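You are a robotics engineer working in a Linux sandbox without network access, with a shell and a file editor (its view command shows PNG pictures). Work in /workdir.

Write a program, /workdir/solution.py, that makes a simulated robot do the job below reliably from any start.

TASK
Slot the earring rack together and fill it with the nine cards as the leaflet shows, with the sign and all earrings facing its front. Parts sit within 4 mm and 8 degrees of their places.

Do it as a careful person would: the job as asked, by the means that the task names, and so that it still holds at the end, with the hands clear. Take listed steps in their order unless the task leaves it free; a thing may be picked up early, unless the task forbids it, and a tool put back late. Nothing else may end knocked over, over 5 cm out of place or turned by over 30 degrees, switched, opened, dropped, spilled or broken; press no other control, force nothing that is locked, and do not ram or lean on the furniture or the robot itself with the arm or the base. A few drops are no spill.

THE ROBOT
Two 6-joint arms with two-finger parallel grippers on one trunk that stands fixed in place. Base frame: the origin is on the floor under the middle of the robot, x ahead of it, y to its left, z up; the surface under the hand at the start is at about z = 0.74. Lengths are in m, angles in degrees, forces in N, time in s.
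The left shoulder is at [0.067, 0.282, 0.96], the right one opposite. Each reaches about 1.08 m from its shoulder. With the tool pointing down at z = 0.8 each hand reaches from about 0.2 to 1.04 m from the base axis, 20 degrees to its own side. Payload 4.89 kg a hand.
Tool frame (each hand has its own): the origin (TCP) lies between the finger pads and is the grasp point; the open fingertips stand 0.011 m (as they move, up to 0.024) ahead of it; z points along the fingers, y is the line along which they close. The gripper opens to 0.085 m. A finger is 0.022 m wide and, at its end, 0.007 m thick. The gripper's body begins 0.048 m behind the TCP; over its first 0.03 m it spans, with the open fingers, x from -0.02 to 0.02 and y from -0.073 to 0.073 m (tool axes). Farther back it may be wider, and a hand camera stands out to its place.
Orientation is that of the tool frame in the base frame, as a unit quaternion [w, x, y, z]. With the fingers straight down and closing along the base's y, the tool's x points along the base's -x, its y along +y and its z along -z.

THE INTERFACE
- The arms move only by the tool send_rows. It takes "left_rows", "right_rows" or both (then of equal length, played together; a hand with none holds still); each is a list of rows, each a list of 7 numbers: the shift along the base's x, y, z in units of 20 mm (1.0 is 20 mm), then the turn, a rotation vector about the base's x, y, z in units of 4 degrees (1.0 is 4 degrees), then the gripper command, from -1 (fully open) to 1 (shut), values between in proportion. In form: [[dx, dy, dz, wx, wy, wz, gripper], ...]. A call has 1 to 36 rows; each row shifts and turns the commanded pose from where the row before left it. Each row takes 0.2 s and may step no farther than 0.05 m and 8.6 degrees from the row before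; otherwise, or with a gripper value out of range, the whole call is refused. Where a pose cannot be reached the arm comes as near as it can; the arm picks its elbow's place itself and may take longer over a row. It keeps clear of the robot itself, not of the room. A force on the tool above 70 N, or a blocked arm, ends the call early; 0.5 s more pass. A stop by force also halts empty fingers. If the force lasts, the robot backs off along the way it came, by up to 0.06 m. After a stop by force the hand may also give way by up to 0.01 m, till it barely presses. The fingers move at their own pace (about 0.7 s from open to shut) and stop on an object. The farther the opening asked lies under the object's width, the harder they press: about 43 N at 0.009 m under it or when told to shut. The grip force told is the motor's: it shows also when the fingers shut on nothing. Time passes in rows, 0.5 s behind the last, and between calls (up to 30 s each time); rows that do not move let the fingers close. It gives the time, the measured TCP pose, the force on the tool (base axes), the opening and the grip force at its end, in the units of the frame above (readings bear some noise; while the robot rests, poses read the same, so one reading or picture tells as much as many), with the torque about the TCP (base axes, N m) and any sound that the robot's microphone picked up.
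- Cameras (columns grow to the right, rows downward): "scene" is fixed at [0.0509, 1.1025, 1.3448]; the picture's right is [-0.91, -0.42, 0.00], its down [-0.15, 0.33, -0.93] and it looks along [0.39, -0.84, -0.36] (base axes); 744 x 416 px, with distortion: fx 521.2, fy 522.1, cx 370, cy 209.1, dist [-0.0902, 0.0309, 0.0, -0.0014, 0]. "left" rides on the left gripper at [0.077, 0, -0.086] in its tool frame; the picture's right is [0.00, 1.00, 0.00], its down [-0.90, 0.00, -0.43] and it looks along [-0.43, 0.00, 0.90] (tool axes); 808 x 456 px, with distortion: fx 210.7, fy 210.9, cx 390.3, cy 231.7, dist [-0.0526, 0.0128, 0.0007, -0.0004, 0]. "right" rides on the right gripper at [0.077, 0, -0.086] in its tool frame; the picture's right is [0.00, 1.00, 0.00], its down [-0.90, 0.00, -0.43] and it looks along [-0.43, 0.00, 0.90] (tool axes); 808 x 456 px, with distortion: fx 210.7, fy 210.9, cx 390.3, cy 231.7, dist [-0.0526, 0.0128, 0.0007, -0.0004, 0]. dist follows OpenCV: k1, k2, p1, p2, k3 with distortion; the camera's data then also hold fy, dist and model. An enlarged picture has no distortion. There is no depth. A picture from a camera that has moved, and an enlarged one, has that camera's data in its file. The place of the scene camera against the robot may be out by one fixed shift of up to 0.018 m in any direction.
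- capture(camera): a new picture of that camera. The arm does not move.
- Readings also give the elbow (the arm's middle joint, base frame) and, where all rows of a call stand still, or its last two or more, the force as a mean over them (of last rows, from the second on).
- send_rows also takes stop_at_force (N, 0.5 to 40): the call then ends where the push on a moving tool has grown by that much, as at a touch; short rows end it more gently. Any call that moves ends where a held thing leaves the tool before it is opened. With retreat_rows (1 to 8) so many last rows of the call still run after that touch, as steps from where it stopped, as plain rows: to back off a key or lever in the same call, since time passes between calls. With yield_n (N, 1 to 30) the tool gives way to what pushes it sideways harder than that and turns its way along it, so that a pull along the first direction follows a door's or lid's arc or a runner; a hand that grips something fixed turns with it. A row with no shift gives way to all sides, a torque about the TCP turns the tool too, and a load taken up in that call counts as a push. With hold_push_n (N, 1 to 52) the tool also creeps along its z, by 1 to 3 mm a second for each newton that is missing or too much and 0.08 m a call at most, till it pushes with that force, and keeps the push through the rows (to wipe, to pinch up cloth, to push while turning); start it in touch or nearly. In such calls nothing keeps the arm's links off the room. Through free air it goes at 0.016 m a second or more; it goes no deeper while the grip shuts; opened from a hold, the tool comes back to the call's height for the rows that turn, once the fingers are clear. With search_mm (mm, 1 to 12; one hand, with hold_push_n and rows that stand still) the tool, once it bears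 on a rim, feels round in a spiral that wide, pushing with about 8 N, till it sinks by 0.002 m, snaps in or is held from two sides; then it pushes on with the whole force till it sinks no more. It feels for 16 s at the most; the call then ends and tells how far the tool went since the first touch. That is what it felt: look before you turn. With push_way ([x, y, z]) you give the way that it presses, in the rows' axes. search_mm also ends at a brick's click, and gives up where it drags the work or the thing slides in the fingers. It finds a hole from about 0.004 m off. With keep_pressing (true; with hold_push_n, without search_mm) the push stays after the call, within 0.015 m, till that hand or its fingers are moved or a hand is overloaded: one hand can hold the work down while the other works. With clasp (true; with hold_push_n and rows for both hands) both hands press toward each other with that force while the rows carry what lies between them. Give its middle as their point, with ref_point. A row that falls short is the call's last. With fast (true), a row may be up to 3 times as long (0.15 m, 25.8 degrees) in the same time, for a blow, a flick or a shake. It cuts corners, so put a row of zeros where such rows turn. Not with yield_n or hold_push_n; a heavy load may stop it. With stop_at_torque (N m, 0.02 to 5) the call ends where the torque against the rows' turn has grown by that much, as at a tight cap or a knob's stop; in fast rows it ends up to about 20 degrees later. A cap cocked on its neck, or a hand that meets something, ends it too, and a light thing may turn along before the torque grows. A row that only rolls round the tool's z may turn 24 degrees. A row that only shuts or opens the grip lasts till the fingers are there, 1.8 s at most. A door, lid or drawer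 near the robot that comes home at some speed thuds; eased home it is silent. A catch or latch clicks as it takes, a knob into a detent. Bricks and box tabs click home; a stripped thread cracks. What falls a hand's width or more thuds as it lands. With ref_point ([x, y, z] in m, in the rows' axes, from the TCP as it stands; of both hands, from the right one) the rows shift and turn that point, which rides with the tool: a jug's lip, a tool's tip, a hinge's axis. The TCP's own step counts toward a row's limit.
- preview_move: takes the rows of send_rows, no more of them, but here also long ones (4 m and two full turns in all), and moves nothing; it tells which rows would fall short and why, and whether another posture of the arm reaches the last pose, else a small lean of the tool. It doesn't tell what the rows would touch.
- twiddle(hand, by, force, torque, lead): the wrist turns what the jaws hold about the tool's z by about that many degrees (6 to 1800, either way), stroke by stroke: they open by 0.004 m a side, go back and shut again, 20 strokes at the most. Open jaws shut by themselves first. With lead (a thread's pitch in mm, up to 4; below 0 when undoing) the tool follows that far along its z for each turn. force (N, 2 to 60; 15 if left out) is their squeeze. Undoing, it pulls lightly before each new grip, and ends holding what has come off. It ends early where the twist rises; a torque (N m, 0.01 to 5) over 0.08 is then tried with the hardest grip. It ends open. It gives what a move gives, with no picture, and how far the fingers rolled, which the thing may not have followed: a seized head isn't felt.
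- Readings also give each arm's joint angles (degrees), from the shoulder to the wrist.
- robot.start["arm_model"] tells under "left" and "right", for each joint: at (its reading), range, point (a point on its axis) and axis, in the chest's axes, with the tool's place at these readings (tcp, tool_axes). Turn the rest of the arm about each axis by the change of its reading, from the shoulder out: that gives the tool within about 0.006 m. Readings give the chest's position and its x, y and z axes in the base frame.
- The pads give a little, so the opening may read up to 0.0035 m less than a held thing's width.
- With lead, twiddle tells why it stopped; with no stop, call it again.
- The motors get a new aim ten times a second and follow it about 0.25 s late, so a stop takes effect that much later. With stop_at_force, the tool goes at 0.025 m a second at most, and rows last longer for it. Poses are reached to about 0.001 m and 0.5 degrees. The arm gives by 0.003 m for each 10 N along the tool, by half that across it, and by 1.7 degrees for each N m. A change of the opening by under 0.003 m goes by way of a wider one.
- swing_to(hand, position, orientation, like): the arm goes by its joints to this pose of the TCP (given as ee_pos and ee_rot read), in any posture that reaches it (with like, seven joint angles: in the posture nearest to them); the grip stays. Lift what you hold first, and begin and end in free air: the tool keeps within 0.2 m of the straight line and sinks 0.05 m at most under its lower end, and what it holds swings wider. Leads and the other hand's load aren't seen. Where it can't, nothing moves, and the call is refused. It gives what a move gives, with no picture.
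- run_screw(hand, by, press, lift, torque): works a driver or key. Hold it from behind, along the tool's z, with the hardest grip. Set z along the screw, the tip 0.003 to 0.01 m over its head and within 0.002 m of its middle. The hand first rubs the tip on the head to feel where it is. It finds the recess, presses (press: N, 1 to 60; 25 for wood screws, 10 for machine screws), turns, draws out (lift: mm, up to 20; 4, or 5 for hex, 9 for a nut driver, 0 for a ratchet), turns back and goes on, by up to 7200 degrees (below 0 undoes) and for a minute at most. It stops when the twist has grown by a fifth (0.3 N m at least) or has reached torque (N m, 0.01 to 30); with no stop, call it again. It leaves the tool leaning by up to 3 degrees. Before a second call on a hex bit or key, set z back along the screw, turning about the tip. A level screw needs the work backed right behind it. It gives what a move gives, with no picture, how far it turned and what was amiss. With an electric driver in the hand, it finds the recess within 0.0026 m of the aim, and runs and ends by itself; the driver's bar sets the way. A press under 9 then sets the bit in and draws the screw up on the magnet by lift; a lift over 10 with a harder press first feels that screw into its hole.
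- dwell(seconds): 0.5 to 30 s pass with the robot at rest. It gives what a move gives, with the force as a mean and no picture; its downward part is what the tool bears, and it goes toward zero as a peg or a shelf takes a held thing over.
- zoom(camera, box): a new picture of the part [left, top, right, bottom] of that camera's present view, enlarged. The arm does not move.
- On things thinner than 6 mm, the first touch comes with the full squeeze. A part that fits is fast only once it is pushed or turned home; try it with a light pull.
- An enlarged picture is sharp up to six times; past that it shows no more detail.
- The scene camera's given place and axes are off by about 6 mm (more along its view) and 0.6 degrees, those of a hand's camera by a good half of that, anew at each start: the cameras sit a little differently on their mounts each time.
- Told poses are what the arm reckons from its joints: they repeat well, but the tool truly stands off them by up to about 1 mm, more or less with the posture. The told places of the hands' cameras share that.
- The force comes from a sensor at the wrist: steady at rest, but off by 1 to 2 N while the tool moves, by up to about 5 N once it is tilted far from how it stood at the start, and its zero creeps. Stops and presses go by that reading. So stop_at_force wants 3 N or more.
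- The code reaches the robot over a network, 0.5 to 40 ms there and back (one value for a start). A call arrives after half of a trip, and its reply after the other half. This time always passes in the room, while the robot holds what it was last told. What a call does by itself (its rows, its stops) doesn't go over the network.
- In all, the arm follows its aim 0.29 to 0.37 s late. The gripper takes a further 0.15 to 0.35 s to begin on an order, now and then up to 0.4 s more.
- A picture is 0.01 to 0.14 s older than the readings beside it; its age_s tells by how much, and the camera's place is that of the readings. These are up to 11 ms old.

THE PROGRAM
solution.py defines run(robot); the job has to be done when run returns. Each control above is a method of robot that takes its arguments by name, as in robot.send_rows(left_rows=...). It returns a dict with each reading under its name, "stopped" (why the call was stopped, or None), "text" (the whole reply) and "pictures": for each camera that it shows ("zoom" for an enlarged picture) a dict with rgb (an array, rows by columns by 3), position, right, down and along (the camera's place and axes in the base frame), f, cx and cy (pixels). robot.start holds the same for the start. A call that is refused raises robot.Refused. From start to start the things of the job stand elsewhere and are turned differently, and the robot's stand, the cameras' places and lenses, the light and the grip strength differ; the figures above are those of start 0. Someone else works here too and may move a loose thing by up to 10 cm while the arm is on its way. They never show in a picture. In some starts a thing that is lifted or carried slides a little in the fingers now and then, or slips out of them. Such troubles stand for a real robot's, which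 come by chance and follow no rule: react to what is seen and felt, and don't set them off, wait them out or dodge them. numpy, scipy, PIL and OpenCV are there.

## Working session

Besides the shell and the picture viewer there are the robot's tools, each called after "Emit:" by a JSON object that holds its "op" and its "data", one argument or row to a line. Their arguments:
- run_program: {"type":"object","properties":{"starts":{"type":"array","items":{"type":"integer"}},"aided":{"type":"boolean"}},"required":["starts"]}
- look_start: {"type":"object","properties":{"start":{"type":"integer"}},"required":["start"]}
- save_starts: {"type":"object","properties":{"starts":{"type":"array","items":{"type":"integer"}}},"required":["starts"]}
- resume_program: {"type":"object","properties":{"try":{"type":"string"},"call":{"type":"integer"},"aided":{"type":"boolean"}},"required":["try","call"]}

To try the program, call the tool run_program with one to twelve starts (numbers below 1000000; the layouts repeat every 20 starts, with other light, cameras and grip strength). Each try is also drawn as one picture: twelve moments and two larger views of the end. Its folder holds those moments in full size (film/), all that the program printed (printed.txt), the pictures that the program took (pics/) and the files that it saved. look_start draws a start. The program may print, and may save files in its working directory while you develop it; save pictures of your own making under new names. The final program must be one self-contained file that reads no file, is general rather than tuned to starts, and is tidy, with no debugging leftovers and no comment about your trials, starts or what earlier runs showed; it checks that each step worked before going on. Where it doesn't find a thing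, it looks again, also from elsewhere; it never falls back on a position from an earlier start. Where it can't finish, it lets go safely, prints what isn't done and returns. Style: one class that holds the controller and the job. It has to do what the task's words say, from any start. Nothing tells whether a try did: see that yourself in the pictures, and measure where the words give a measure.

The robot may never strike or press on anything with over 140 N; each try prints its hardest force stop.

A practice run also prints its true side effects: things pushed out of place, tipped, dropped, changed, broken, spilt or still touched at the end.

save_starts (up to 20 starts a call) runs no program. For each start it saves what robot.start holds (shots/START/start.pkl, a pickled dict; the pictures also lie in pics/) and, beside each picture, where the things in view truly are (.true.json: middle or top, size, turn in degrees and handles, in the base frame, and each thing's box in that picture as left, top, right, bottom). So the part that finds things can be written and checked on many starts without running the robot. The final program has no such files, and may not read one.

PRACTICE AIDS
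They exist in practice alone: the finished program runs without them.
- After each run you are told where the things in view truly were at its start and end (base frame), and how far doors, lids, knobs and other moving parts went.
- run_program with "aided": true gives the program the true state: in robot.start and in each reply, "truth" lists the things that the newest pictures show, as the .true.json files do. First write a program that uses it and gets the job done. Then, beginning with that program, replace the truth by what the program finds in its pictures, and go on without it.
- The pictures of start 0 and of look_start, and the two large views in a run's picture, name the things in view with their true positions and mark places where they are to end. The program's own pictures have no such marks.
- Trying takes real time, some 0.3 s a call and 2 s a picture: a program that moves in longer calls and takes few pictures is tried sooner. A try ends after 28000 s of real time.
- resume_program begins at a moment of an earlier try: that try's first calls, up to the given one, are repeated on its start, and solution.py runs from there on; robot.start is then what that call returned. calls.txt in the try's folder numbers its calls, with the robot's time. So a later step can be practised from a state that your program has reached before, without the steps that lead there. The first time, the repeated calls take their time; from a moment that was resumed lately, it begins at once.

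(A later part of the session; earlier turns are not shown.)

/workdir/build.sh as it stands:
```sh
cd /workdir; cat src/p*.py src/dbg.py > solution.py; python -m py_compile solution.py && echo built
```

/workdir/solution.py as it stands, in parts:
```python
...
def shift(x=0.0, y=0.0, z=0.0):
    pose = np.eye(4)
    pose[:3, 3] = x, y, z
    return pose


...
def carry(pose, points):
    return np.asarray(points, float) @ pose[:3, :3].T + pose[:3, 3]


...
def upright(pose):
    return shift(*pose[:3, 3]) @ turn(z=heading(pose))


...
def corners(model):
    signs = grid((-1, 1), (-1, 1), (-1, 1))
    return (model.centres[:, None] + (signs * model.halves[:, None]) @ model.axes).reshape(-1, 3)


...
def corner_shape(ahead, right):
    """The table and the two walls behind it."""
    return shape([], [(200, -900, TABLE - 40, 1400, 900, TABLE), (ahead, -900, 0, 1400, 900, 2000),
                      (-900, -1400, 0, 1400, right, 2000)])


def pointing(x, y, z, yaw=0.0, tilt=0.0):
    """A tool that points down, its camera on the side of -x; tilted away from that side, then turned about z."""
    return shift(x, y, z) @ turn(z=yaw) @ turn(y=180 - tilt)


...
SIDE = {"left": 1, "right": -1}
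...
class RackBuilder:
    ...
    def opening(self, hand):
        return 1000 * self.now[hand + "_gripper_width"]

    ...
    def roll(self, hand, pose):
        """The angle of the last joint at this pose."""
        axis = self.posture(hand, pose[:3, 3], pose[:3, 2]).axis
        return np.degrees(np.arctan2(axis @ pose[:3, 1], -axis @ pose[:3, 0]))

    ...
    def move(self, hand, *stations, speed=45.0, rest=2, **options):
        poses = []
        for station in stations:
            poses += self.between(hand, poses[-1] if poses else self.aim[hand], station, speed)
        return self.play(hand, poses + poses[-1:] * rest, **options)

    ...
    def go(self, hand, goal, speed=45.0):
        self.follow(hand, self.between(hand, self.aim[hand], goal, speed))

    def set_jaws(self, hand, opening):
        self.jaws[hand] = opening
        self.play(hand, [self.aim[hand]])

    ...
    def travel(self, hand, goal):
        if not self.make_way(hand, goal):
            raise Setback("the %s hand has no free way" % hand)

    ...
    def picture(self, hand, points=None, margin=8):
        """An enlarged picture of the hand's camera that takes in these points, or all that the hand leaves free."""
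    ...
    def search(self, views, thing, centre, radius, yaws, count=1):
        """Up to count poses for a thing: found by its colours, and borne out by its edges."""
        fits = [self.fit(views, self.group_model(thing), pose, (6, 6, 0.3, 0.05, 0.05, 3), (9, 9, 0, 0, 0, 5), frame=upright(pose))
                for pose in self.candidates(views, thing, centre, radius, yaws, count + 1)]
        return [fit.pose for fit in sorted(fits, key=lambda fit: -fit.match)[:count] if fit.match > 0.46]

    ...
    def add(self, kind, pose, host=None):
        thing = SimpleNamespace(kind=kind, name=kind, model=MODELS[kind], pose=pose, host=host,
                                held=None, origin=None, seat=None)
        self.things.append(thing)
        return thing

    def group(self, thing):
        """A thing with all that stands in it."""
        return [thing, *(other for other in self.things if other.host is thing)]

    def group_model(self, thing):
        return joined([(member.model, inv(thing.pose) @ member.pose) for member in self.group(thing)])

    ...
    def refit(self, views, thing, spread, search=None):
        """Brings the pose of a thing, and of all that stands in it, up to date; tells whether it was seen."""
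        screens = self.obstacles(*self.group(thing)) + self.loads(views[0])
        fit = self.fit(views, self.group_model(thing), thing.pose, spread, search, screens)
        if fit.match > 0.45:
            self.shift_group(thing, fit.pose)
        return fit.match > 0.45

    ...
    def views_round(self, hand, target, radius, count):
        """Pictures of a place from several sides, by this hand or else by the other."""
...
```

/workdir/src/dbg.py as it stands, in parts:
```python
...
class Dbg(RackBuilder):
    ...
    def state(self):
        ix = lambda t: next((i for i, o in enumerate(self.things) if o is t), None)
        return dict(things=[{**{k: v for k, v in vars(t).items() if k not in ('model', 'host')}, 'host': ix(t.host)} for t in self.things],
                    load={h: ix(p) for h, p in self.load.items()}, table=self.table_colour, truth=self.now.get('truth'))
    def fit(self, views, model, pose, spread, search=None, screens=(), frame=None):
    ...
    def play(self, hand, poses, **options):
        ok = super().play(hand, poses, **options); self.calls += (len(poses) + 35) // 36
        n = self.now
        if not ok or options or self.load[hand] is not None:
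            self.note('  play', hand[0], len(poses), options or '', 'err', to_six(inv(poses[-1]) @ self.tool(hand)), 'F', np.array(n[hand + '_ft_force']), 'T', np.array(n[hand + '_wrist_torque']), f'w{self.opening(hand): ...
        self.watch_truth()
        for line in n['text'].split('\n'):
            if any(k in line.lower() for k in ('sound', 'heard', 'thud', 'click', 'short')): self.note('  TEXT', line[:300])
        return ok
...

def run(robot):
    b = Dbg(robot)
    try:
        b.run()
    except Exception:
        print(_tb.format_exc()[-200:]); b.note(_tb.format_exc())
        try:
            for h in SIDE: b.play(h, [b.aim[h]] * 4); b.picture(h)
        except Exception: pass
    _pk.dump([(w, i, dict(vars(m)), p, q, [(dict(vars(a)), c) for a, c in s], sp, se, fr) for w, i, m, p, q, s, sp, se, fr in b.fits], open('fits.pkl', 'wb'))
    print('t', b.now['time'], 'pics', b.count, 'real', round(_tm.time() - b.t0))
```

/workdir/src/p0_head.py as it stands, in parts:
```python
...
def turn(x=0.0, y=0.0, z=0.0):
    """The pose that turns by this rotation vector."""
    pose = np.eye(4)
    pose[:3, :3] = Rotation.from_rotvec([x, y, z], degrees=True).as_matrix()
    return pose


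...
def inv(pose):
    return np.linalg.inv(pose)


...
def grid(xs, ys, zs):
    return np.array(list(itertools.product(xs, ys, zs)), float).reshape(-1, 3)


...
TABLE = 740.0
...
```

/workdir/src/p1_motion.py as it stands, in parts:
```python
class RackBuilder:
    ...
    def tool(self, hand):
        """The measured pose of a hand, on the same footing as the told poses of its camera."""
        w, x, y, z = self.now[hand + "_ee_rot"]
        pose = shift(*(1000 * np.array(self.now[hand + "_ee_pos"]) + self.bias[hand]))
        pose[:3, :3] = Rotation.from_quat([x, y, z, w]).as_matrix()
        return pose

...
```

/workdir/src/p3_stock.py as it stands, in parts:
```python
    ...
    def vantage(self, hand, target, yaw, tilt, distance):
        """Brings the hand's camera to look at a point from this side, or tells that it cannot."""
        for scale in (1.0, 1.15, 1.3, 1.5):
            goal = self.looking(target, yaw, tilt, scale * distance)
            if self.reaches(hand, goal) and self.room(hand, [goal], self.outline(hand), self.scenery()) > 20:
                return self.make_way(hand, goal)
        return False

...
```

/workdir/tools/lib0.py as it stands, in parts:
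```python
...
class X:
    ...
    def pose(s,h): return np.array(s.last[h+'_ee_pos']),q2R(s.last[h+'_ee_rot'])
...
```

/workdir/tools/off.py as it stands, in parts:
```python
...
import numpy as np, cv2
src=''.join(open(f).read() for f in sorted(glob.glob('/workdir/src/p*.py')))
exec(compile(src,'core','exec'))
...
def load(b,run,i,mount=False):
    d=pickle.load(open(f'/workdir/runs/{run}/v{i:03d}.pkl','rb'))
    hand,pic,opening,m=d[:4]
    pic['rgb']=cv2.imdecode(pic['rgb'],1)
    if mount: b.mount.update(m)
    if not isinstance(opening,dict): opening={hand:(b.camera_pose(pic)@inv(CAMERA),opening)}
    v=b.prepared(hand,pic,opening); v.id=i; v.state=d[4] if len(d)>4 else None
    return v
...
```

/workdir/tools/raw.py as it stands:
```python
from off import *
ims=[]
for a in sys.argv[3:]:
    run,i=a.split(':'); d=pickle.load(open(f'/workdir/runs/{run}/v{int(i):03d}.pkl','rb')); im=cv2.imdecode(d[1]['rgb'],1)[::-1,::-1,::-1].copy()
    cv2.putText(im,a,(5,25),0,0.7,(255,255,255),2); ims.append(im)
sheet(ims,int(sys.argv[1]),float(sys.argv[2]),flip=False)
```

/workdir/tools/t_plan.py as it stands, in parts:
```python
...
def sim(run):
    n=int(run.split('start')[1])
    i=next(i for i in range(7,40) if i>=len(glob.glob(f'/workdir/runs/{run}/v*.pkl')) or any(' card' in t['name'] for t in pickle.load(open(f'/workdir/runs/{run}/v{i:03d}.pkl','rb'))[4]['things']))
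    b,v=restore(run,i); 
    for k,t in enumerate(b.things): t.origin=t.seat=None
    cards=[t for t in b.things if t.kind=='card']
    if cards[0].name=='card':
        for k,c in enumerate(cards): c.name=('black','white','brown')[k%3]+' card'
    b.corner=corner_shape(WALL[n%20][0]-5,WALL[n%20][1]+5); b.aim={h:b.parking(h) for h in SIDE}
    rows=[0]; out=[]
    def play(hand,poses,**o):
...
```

View /workdir/view/a.jpg

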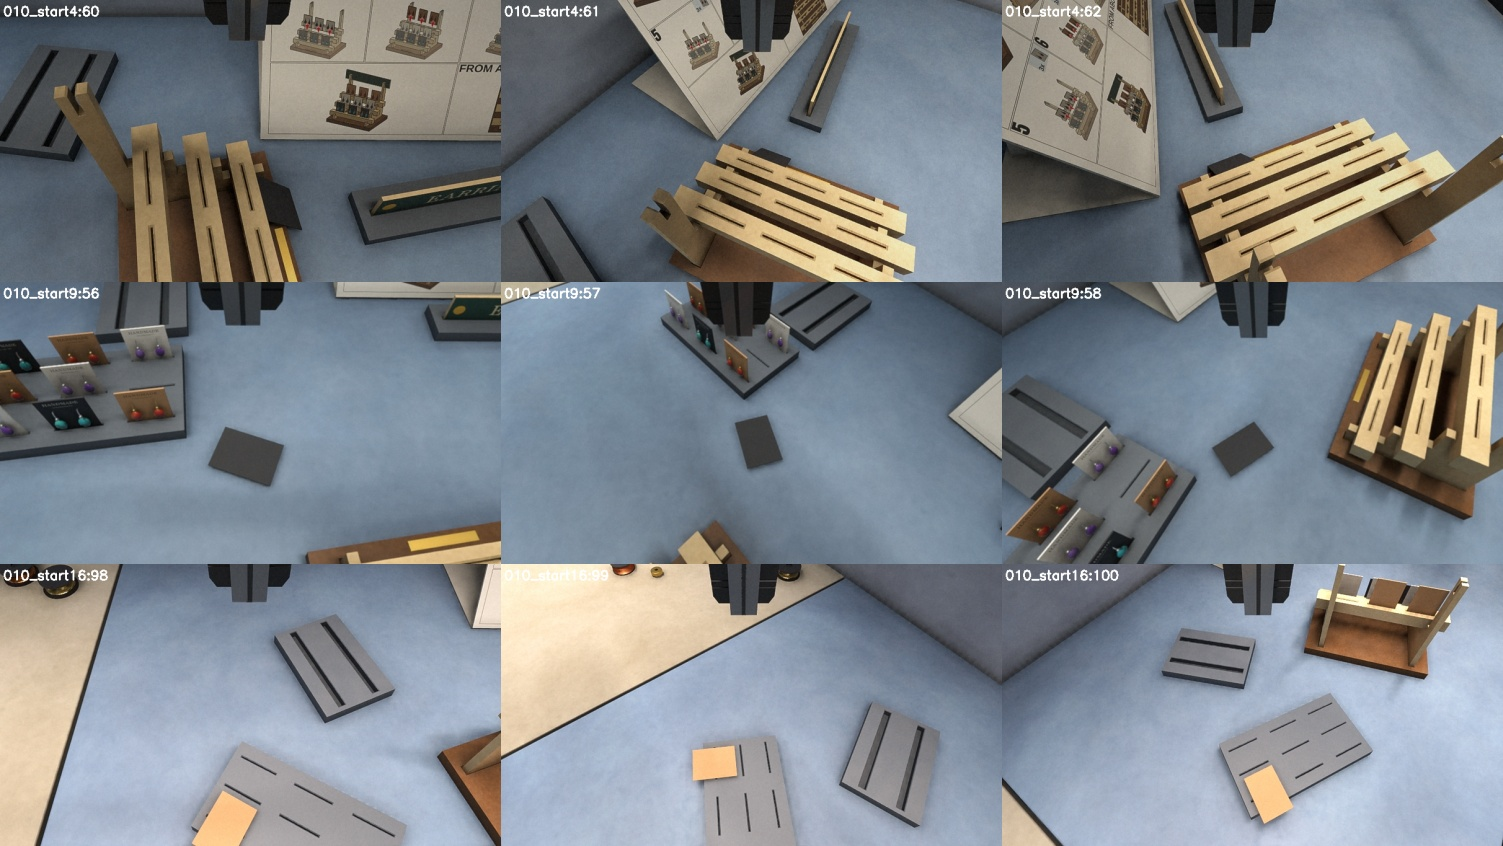

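```bash
cd /workdir && cat > tools/mk_resume.py <<'E'
# mk_resume.py RUN VIEW BODYFILE : a solution.py that takes up the state of an earlier try (development only)
import sys,pickle,base64,glob,zlib,re
import numpy as np
run,i,body=sys.argv[1],int(sys.argv[2]),open(sys.argv[3]).read()
d=pickle.load(open(f'/workdir/runs/{run}/v{i:03d}.pkl','rb'))
n=int(re.search(r'start(\d+)',run).group(1))
st=dict(d[4]); st.pop('truth',None)
plain=lambda o: {k:plain(v) for k,v in o.items()} if isinstance(o,dict) else [plain(v) for v in o] if isinstance(o,(list,tuple)) else ('ARR',o.tolist()) if isinstance(o,np.ndarray) else o.item() if isinstance(o,np.generic) else o
for t in st['things']:
    o=t.get('origin')
    if o is not None and not isinstance(o[0],(int,type(None))):
        t['origin']=(next(k for k,u in enumerate(st['things']) if u['kind']==o[0].kind),o[1])
blob=repr(plain(dict(state=st,mount=d[3])))
src=''.join(open(f).read() for f in sorted(glob.glob('/workdir/src/p*.py')))+open('/workdir/src/dbg.py').read()
src+=f'''

def _arr(o):
    if isinstance(o, tuple) and len(o) == 2 and o[0] == 'ARR': return np.array(o[1])
    if isinstance(o, dict): return {{k: _arr(v) for k, v in o.items()}}
    if isinstance(o, list): return [_arr(v) for v in o]
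    return o
SAVED = _arr({blob})
def run(robot):
    start = dict(robot.start); start['pictures'] = {{h: robot.capture(camera=h)['pictures'][h] for h in SIDE}}
    class R:
        def __getattr__(self, k): return start if k == 'start' else getattr(robot, k)
    b = Dbg(R()); st = SAVED['state']; b.mount = SAVED['mount']; b.table_colour = st['table']
    for t in st['things']:
        n = b.add(t['kind'], t['pose']); vars(n).update(t)
    for t in b.things:
        t.host = None if t.host is None else b.things[t.host]
        if t.origin is not None: t.origin = (None if t.origin[0] is None else b.things[t.origin[0]], t.origin[1])
    b.base = b.things[0]; b.load = {{h: None if k is None else b.things[k] for h, k in st['load'].items()}}
    b.corner = corner_shape(*st.get('walls', (985, -585)))
    b.jaws = {{h: 0 if b.load[h] else b.opening(h) for h in SIDE}}
    finish(b, lambda: experiment(b))
'''+body
open('/workdir/solution.py','w').write(src); compile(src,'s','exec'); print('ok')
E
python3 - <<'E'
p='/workdir/src/dbg.py'; s=open(p).read()
s=s.replace('''def run(robot):
    b = Dbg(robot)
    try:
        b.run()
''','''def run(robot):
    b = Dbg(robot)
    finish(b, b.run)


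def finish(b, job):
    try:
        job()
''')
s=s.replace("""if k not in ('model', 'host')}, 'host': ix(t.host)}""","""if k not in ('model', 'host')}, 'host': ix(t.host), 'origin': t.origin and (ix(t.origin[0]), t.origin[1])}""")
s=s.replace("table=self.table_colour,","table=self.table_colour, walls=(self.corner.centres[1, 0] - self.corner.halves[1, 0], self.corner.centres[2, 1] + self.corner.halves[2, 1]),")
s=s.replace("        ok = super().play(hand, poses, **options); self.calls += (len(poses) + 35) // 36\n","        self.calls += (len(poses) + 35) // 36; ok = super().play(hand, poses, **options)\n")
open(p,'w').write(s)
E
mkdir -p exp && cat > exp/buckle.py <<'E'
def experiment(b):
    hand = 'left'
    cards = [t for t in b.things if t.kind == 'card' and t.host is not None]
    cards = sorted(cards, key=lambda c: -c.pose[1, 3])
    for card, unders in zip(cards[:3], ((-1, 0, 0.5, 1.0), (1.5, 2, 3), (45,))):
        grasp = min((pointing(0, 0, 50, yaw) @ shift(z=-22) for yaw in (90, -90)), key=lambda g: abs(b.roll(hand, card.pose @ g)))
        b.jaws[hand] = 54
        b.travel(hand, shift(z=40) @ upright(card.pose) @ grasp)
        b.refit([b.picture(hand, carry(card.host.pose, corners(b.group_model(card.host))))], card.host, (3, 3, 0.7, 0.1, 0.1, 1.5), (5, 5, 0, 0, 0, 2))
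        b.move(hand, upright(card.pose) @ grasp, speed=7, stop_at_force=6)
        for u in unders:
            b.set_jaws(hand, 45 - u); b.play(hand, [b.aim[hand]] * 3)
            print(card.name, card.pose[:2, 3].round(), 'under', u, 'w', round(b.opening(hand), 2), 'F', b.now[hand + '_grasp_force'], [l for l in b.now['text'].split('\n') if 'sound' in l.lower() or 'heard' in l.lower()])
        b.set_jaws(hand, 54); b.go(hand, shift(z=40) @ b.aim[hand])
    b.views_round(hand, cards[1].pose[:3, 3], 90, 1)
E
python3 tools/mk_resume.py 010_start9 58 exp/buckle.py; grep -n '^14[4-8] ' runs/010_start9/calls.txt
```

```text
ok
144:144 339.4 s send_rows
145:145 339.4 s zoom
146:146 344.9 s send_rows
147:147 344.9 s zoom
148:148 349.3 s send_rows
```

Emit:
{"op": "resume_program", "data": {
  "try": "010_start9",
  "call": 147,
  "aided": true
}}

```text
start 9: the program ran to its end; ended at 393 s after 35 calls; force stops 0; side effects: none; picture: runs/011_start9/film.png
truly, at the start (base frame, m): rack base middle [0.484, -0.057, 0.749], turned 98.0 degrees; stepped side panel middle [0.872, 0.286, 0.846], turned -83.0 degrees; stepped side panel middle [0.878, 0.232, 0.846], turned -83.0 degrees; slotted rail middle [0.467, -0.312, 0.751], turned -109.0 degrees; black earring card middle [0.661, 0.288, 0.779], turned -82.0 degrees; black earring card middle [0.71, 0.222, 0.779], turned -82.0 degrees; black earring card middle [0.731, 0.37, 0.779], turned -82.0 degrees; slotted rail middle [0.662, -0.227, 0.751], turned -82.0 degrees; white earring card middle [0.651, 0.36, 0.779], turned -82.0 degrees; white earring card middle [0.701, 0.294, 0.779], turned -82.0 degrees; white earring card middle [0.75, 0.228, 0.779], turned -82.0 degrees; slotted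 rail middle [0.719, -0.221, 0.751], turned -92.0 degrees; brown earring card middle [0.671, 0.217, 0.779], turned -82.0 degrees; brown earring card middle [0.691, 0.365, 0.779], turned -82.0 degrees; brown earring card middle [0.74, 0.299, 0.779], turned -82.0 degrees; green sign middle [0.819, -0.238, 0.769], turned -91.0 degrees
truly, at the end (base frame, m): rack base middle [0.484, -0.057, 0.749], turned 98.0 degrees; stepped side panel middle [0.472, 0.027, 0.846], turned 98.0 degrees; stepped side panel middle [0.496, -0.141, 0.846], turned 98.0 degrees; slotted rail middle [0.532, -0.051, 0.782], turned -82.0 degrees; black earring card middle [0.661, 0.288, 0.779], turned -82.0 degrees; black earring card middle [0.639, 0.12, 0.743], turned -20.0 degrees; black earring card middle [0.73, 0.37, 0.779], turned -82.0 degrees; slotted rail middle [0.492, -0.056, 0.812], turned -82.0 degrees; white earring card middle [0.651, 0.36, 0.779], turned -82.0 degrees; white earring card middle [0.7, 0.294, 0.779], turned -82.0 degrees; white earring card middle [0.75, 0.228, 0.779], turned -82.0 degrees; slotted rail middle [0.452, -0.061, 0.842], turned -82.0 degrees; brown earring card middle [0.671, 0.217, 0.779], turned -82.0 degrees; brown earring card middle [0.691, 0.365, 0.779], turned -82.0 degrees; brown earring card middle [0.74, 0.299, 0.779], turned -82.0 degrees; green sign middle [0.819, -0.238, 0.769], turned -91.0 degrees
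black card [734. 371.] under -1 w 46.0 F 0.1 []
black card [734. 371.] under 0 w 44.7 F 0.6 []
black card [734. 371.] under 0.5 w 44.7 F 0.2 []
black card [734. 371.] under 1.0 w 44.7 F 2.7 []
brown card [694. 366.] under 1.5 w 44.7 F 5.8 []
brown card [694. 366.] under 2 w 44.7 F 6.1 []
brown card [694. 366.] under 3 w 44.7 F 10.7 []
white card [655. 360.] under 45 w 44.7 F 28.6 []
t 392.8 pics 4 real 58
```

```bash
cd /workdir && sh build.sh && cat runs/011_start9/printed.txt | head -20 && cd tools && python3 raw.py 2 0.9 011_start9:1 011_start9:4 && python3 - <<'E'
import json
T=json.load(open('/workdir/shots/9/pics/000_left.true.json'))
print([k for k in T]); print([t for t in T['things'] if 'card' in t['name']][0]); print(sorted({t['name'] for t in T['things']}))
E
```

```text
built
black card [734. 371.] under -1 w 46.0 F 0.1 []
black card [734. 371.] under 0 w 44.7 F 0.6 []
black card [734. 371.] under 0.5 w 44.7 F 0.2 []
black card [734. 371.] under 1.0 w 44.7 F 2.7 []
brown card [694. 366.] under 1.5 w 44.7 F 5.8 []
brown card [694. 366.] under 2 w 44.7 F 6.1 []
brown card [694. 366.] under 3 w 44.7 F 10.7 []
white card [655. 360.] under 45 w 44.7 F 28.6 []
t 392.8 pics 4 real 58
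['time_s', 'things']
{'name': 'black earring card', 'centre': [0.661, 0.288, 0.779], 'size': [0.045, 0.006, 0.064], 'yaw': -82.0, 'tilt': 2, 'foot_top_z': [0.747, 0.811], 'box': [389, 150, 424, 161]}
['black earring card', 'brown earring card', 'green sign', 'rack base', 'slotted rail', 'stepped side panel', 'white earring card']
```

View /workdir/view/a.jpg

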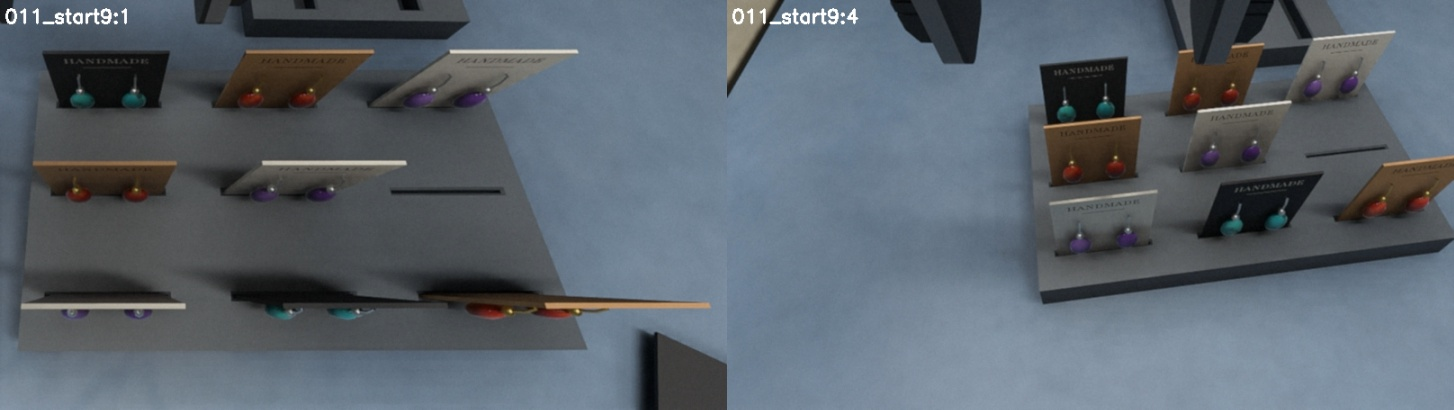

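```bash
cd /workdir && cat > exp/seesaw.py <<'E'
def experiment(b):
    hand = 'left'
    def lying():
        return [(np.array(t['centre']) * 1000, t['yaw'], t['tilt'], t['foot_top_z']) for t in b.now['truth'] if 'black' in t['name'] and t['tilt'] > 20]
    def F(): return np.round(b.now[hand + '_ft_force'], 1)
    card = sorted([t for t in b.things if t.kind == 'card' and t.host is not None], key=lambda c: -c.pose[1, 3])[0]
    lost = next(t for t in b.things if t.kind == 'card' and t.host is None); lost.pose = shift(639, 120, 745) @ turn(z=-20) @ turn(x=90) @ shift(z=-32)
    yaw = min((0, 180), key=lambda y: abs(b.roll(hand, card.pose @ pointing(0, 0, 0, y))))
    b.jaws[hand] = 20
    b.travel(hand, shift(z=40) @ upright(card.pose) @ pointing(0, 0, 50, yaw) @ shift(z=-24))
    b.refit([b.picture(hand, carry(card.host.pose, corners(b.group_model(card.host))))], card.host, (3, 3, 0.7, 0.1, 0.1, 1.5), (5, 5, 0, 0, 0, 2))
    for spots in ([(0, z) for z in (47, 44, 41, 38, 35, 32, 29, 26)], [(x, 16) for x in (30, 28.5, 27, 25.5, 24, 22)]):
        for x, z in spots:
            b.move(hand, upright(card.pose) @ pointing(x, 0, z, yaw) @ shift(z=-24), speed=7, stop_at_force=6)
            b.set_jaws(hand, 0); w = b.opening(hand)
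            tip = carry(inv(upright(card.pose)) @ b.tool(hand), [0, 0, 24])
            b.set_jaws(hand, 20); print('tip', tip.round(1), 'w', round(w, 1))
            if w > 3.5 and x: break
        b.move(hand, upright(card.pose) @ pointing(30, 0, 70, yaw) @ shift(z=-24), speed=15)
    b.jaws[hand] = 0
    def at(c, yaw, x, z, lean=0):
        return shift(c[0], c[1], TABLE + z) @ turn(z=yaw) @ shift(x) @ turn(y=lean) @ shift(x=-7.5 * bool(lean)) @ pointing(0, 0, 0, -90) @ shift(z=-24)
    c, cy = lying()[0][:2] if lying() else (np.array([639, 120, 743]), -20)
    b.travel(hand, at(c, cy, 0, 40)); b.move(hand, at(c, cy, 0, 12)); print('free', F(), lying())
    b.move(hand, at(c, cy, 0, 2), speed=1, stop_at_force=3); print('touch z', round(b.tool(hand)[2, 3] - 24 - TABLE, 1), F())
    b.move(hand, shift(-60, 0) @ b.aim[hand], speed=8, hold_push_n=4); print('drag', b.tool(hand)[:3, 3].round(1), F(), lying())
    b.aim[hand] = b.tool(hand)
    b.move(hand, b.aim[hand] @ turn(z=40), speed=8, hold_push_n=4); print('turn', b.tool(hand)[:3, 3].round(1), F(), lying())
    b.aim[hand] = b.tool(hand); b.go(hand, shift(z=30) @ b.aim[hand]); b.picture(hand); b.play(hand, [b.aim[hand]] * 2)
    c, cy = lying()[0][:2]; print('after', lying())
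    if np.sin(np.radians(cy)) < 0: cy += 180
    b.go(hand, at(c, cy, 19.5, 30, 35)); b.go(hand, at(c, cy, 19.5, 9, 35), 8)
    for k, z in enumerate((6.5, 5.5, 4.5, 3.5, 2.5, 1.5, 0.5)):
        b.move(hand, at(c, cy, 19.5 + 0.5 * k, z, 35), speed=1)
        print(z, F(), lying())
        if abs(F()[2]) > 7: break
    b.vantage('right', c, cy + 90 if np.cos(np.radians(cy + 90)) > 0 else cy - 90, 30, 330) if False else None
    b.picture(hand, c + grid((-40, 40), (-40, 40), (0, 20)))
E
python3 tools/mk_resume.py 010_start9 58 exp/seesaw.py
```

```text
ok
```

Emit:
{"op": "resume_program", "data": {
  "try": "010_start9",
  "call": 147,
  "aided": true
}}

```text
start 9: the program ran to its end; ended at 440 s after 60 calls; force stops 0; side effects: rack black1 is still touched; picture: runs/012_start9/film.png
truly, at the start (base frame, m): rack base middle [0.484, -0.057, 0.749], turned 98.0 degrees; stepped side panel middle [0.872, 0.286, 0.846], turned -83.0 degrees; stepped side panel middle [0.878, 0.232, 0.846], turned -83.0 degrees; slotted rail middle [0.467, -0.312, 0.751], turned -109.0 degrees; black earring card middle [0.661, 0.288, 0.779], turned -82.0 degrees; black earring card middle [0.71, 0.222, 0.779], turned -82.0 degrees; black earring card middle [0.731, 0.37, 0.779], turned -82.0 degrees; slotted rail middle [0.662, -0.227, 0.751], turned -82.0 degrees; white earring card middle [0.651, 0.36, 0.779], turned -82.0 degrees; white earring card middle [0.701, 0.294, 0.779], turned -82.0 degrees; white earring card middle [0.75, 0.228, 0.779], turned -82.0 degrees; slotted rail middle [0.719, -0.221, 0.751], turned -92.0 degrees; brown earring card middle [0.671, 0.217, 0.779], turned -82.0 degrees; brown earring card middle [0.691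, 0.365, 0.779], turned -82.0 degrees; brown earring card middle [0.74, 0.299, 0.779], turned -82.0 degrees; green sign middle [0.819, -0.238, 0.769], turned -91.0 degrees
truly, at the end (base frame, m): rack base middle [0.484, -0.057, 0.749], turned 98.0 degrees; stepped side panel middle [0.472, 0.027, 0.846], turned 98.0 degrees; stepped side panel middle [0.496, -0.141, 0.846], turned 98.0 degrees; slotted rail middle [0.532, -0.051, 0.782], turned -82.0 degrees; black earring card middle [0.663, 0.29, 0.779], turned -83.0 degrees; black earring card middle [0.588, 0.113, 0.752], turned -59.0 degrees; black earring card middle [0.734, 0.371, 0.779], turned -83.0 degrees; slotted rail middle [0.492, -0.056, 0.812], turned -82.0 degrees; white earring card middle [0.655, 0.361, 0.779], turned -83.0 degrees; white earring card middle [0.703, 0.295, 0.779], turned -83.0 degrees; white earring card middle [0.752, 0.228, 0.779], turned -83.0 degrees; slotted rail middle [0.452, -0.061, 0.842], turned -82.0 degrees; brown earring card middle [0.672, 0.218, 0.779], turned -83.0 degrees; brown earring card middle [0.694, 0.366, 0.779], turned -83.0 degrees; brown earring card middle [0.743, 0.3, 0.779], turned -83.0 degrees; green sign middle [0.819, -0.238, 0.769], turned -91.0 degrees
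tip [ 0.7 -0.4 47.6] w 1.3
tip [ 0.6 -0.3 44.5] w 1.3
tip [ 0.8 -0.6 41.5] w 1.3
tip [ 0.8 -0.4 38.7] w 1.3
tip [ 0.8 -0.8 35.5] w 6.3
tip [ 0.3 -0.2 32.3] w 6.3
tip [ 0.7 -0.3 29.6] w 6.3
tip [ 0.4 -0.3 26.5] w 6.3
tip [30.8  0.1 16.9] w 1.3
tip [28.8 -0.3 15.8] w 1.3
tip [27.8  0.  16. ] w 1.3
tip [25.9 -0.7 16.7] w 6.3
free [ 0.2 -0.1  0.4] [(array([639., 120., 743.]), -20.0, 90, [0.74, 0.746])]
touch z 5.8 [ 0.2 -0.4  1.3]
drag [578.5 119.7 769.7] [ 1.8 -0.2  3.5] [(array([593., 120., 743.]), -20.0, 90, [0.74, 0.747])]
turn [578.6 119.5 769.6] [0.8 0.3 5.5] [(array([590., 111., 743.]), -59.0, 90, [0.74, 0.747])]
after [(array([590., 111., 743.]), -59.0, 90, [0.74, 0.746])]
6.5 [0.3 0.4 0.2] [(array([590., 111., 743.]), -59.0, 90, [0.74, 0.746])]
5.5 [0.  0.5 1.2] [(array([590., 111., 743.]), -59.0, 90, [0.74, 0.747])]
4.5 [-0.2  0.5  1.1] [(array([589., 112., 747.]), -59.0, 90, [0.738, 0.755])]
3.5 [-0.2  0.8  2.4] [(array([589., 112., 748.]), -59.0, 90, [0.737, 0.759])]
2.5 [-0.4  0.5  3.8] [(array([588., 113., 751.]), -59.0, 90, [0.736, 0.767])]
1.5 [-0.5  0.7  5.1] [(array([588., 113., 751.]), -59.0, 90, [0.736, 0.767])]
0.5 [-0.5  0.2  5. ] [(array([588., 113., 752.]), -59.0, 90, [0.736, 0.767])]
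t 439.7 pics 3 real 145
```

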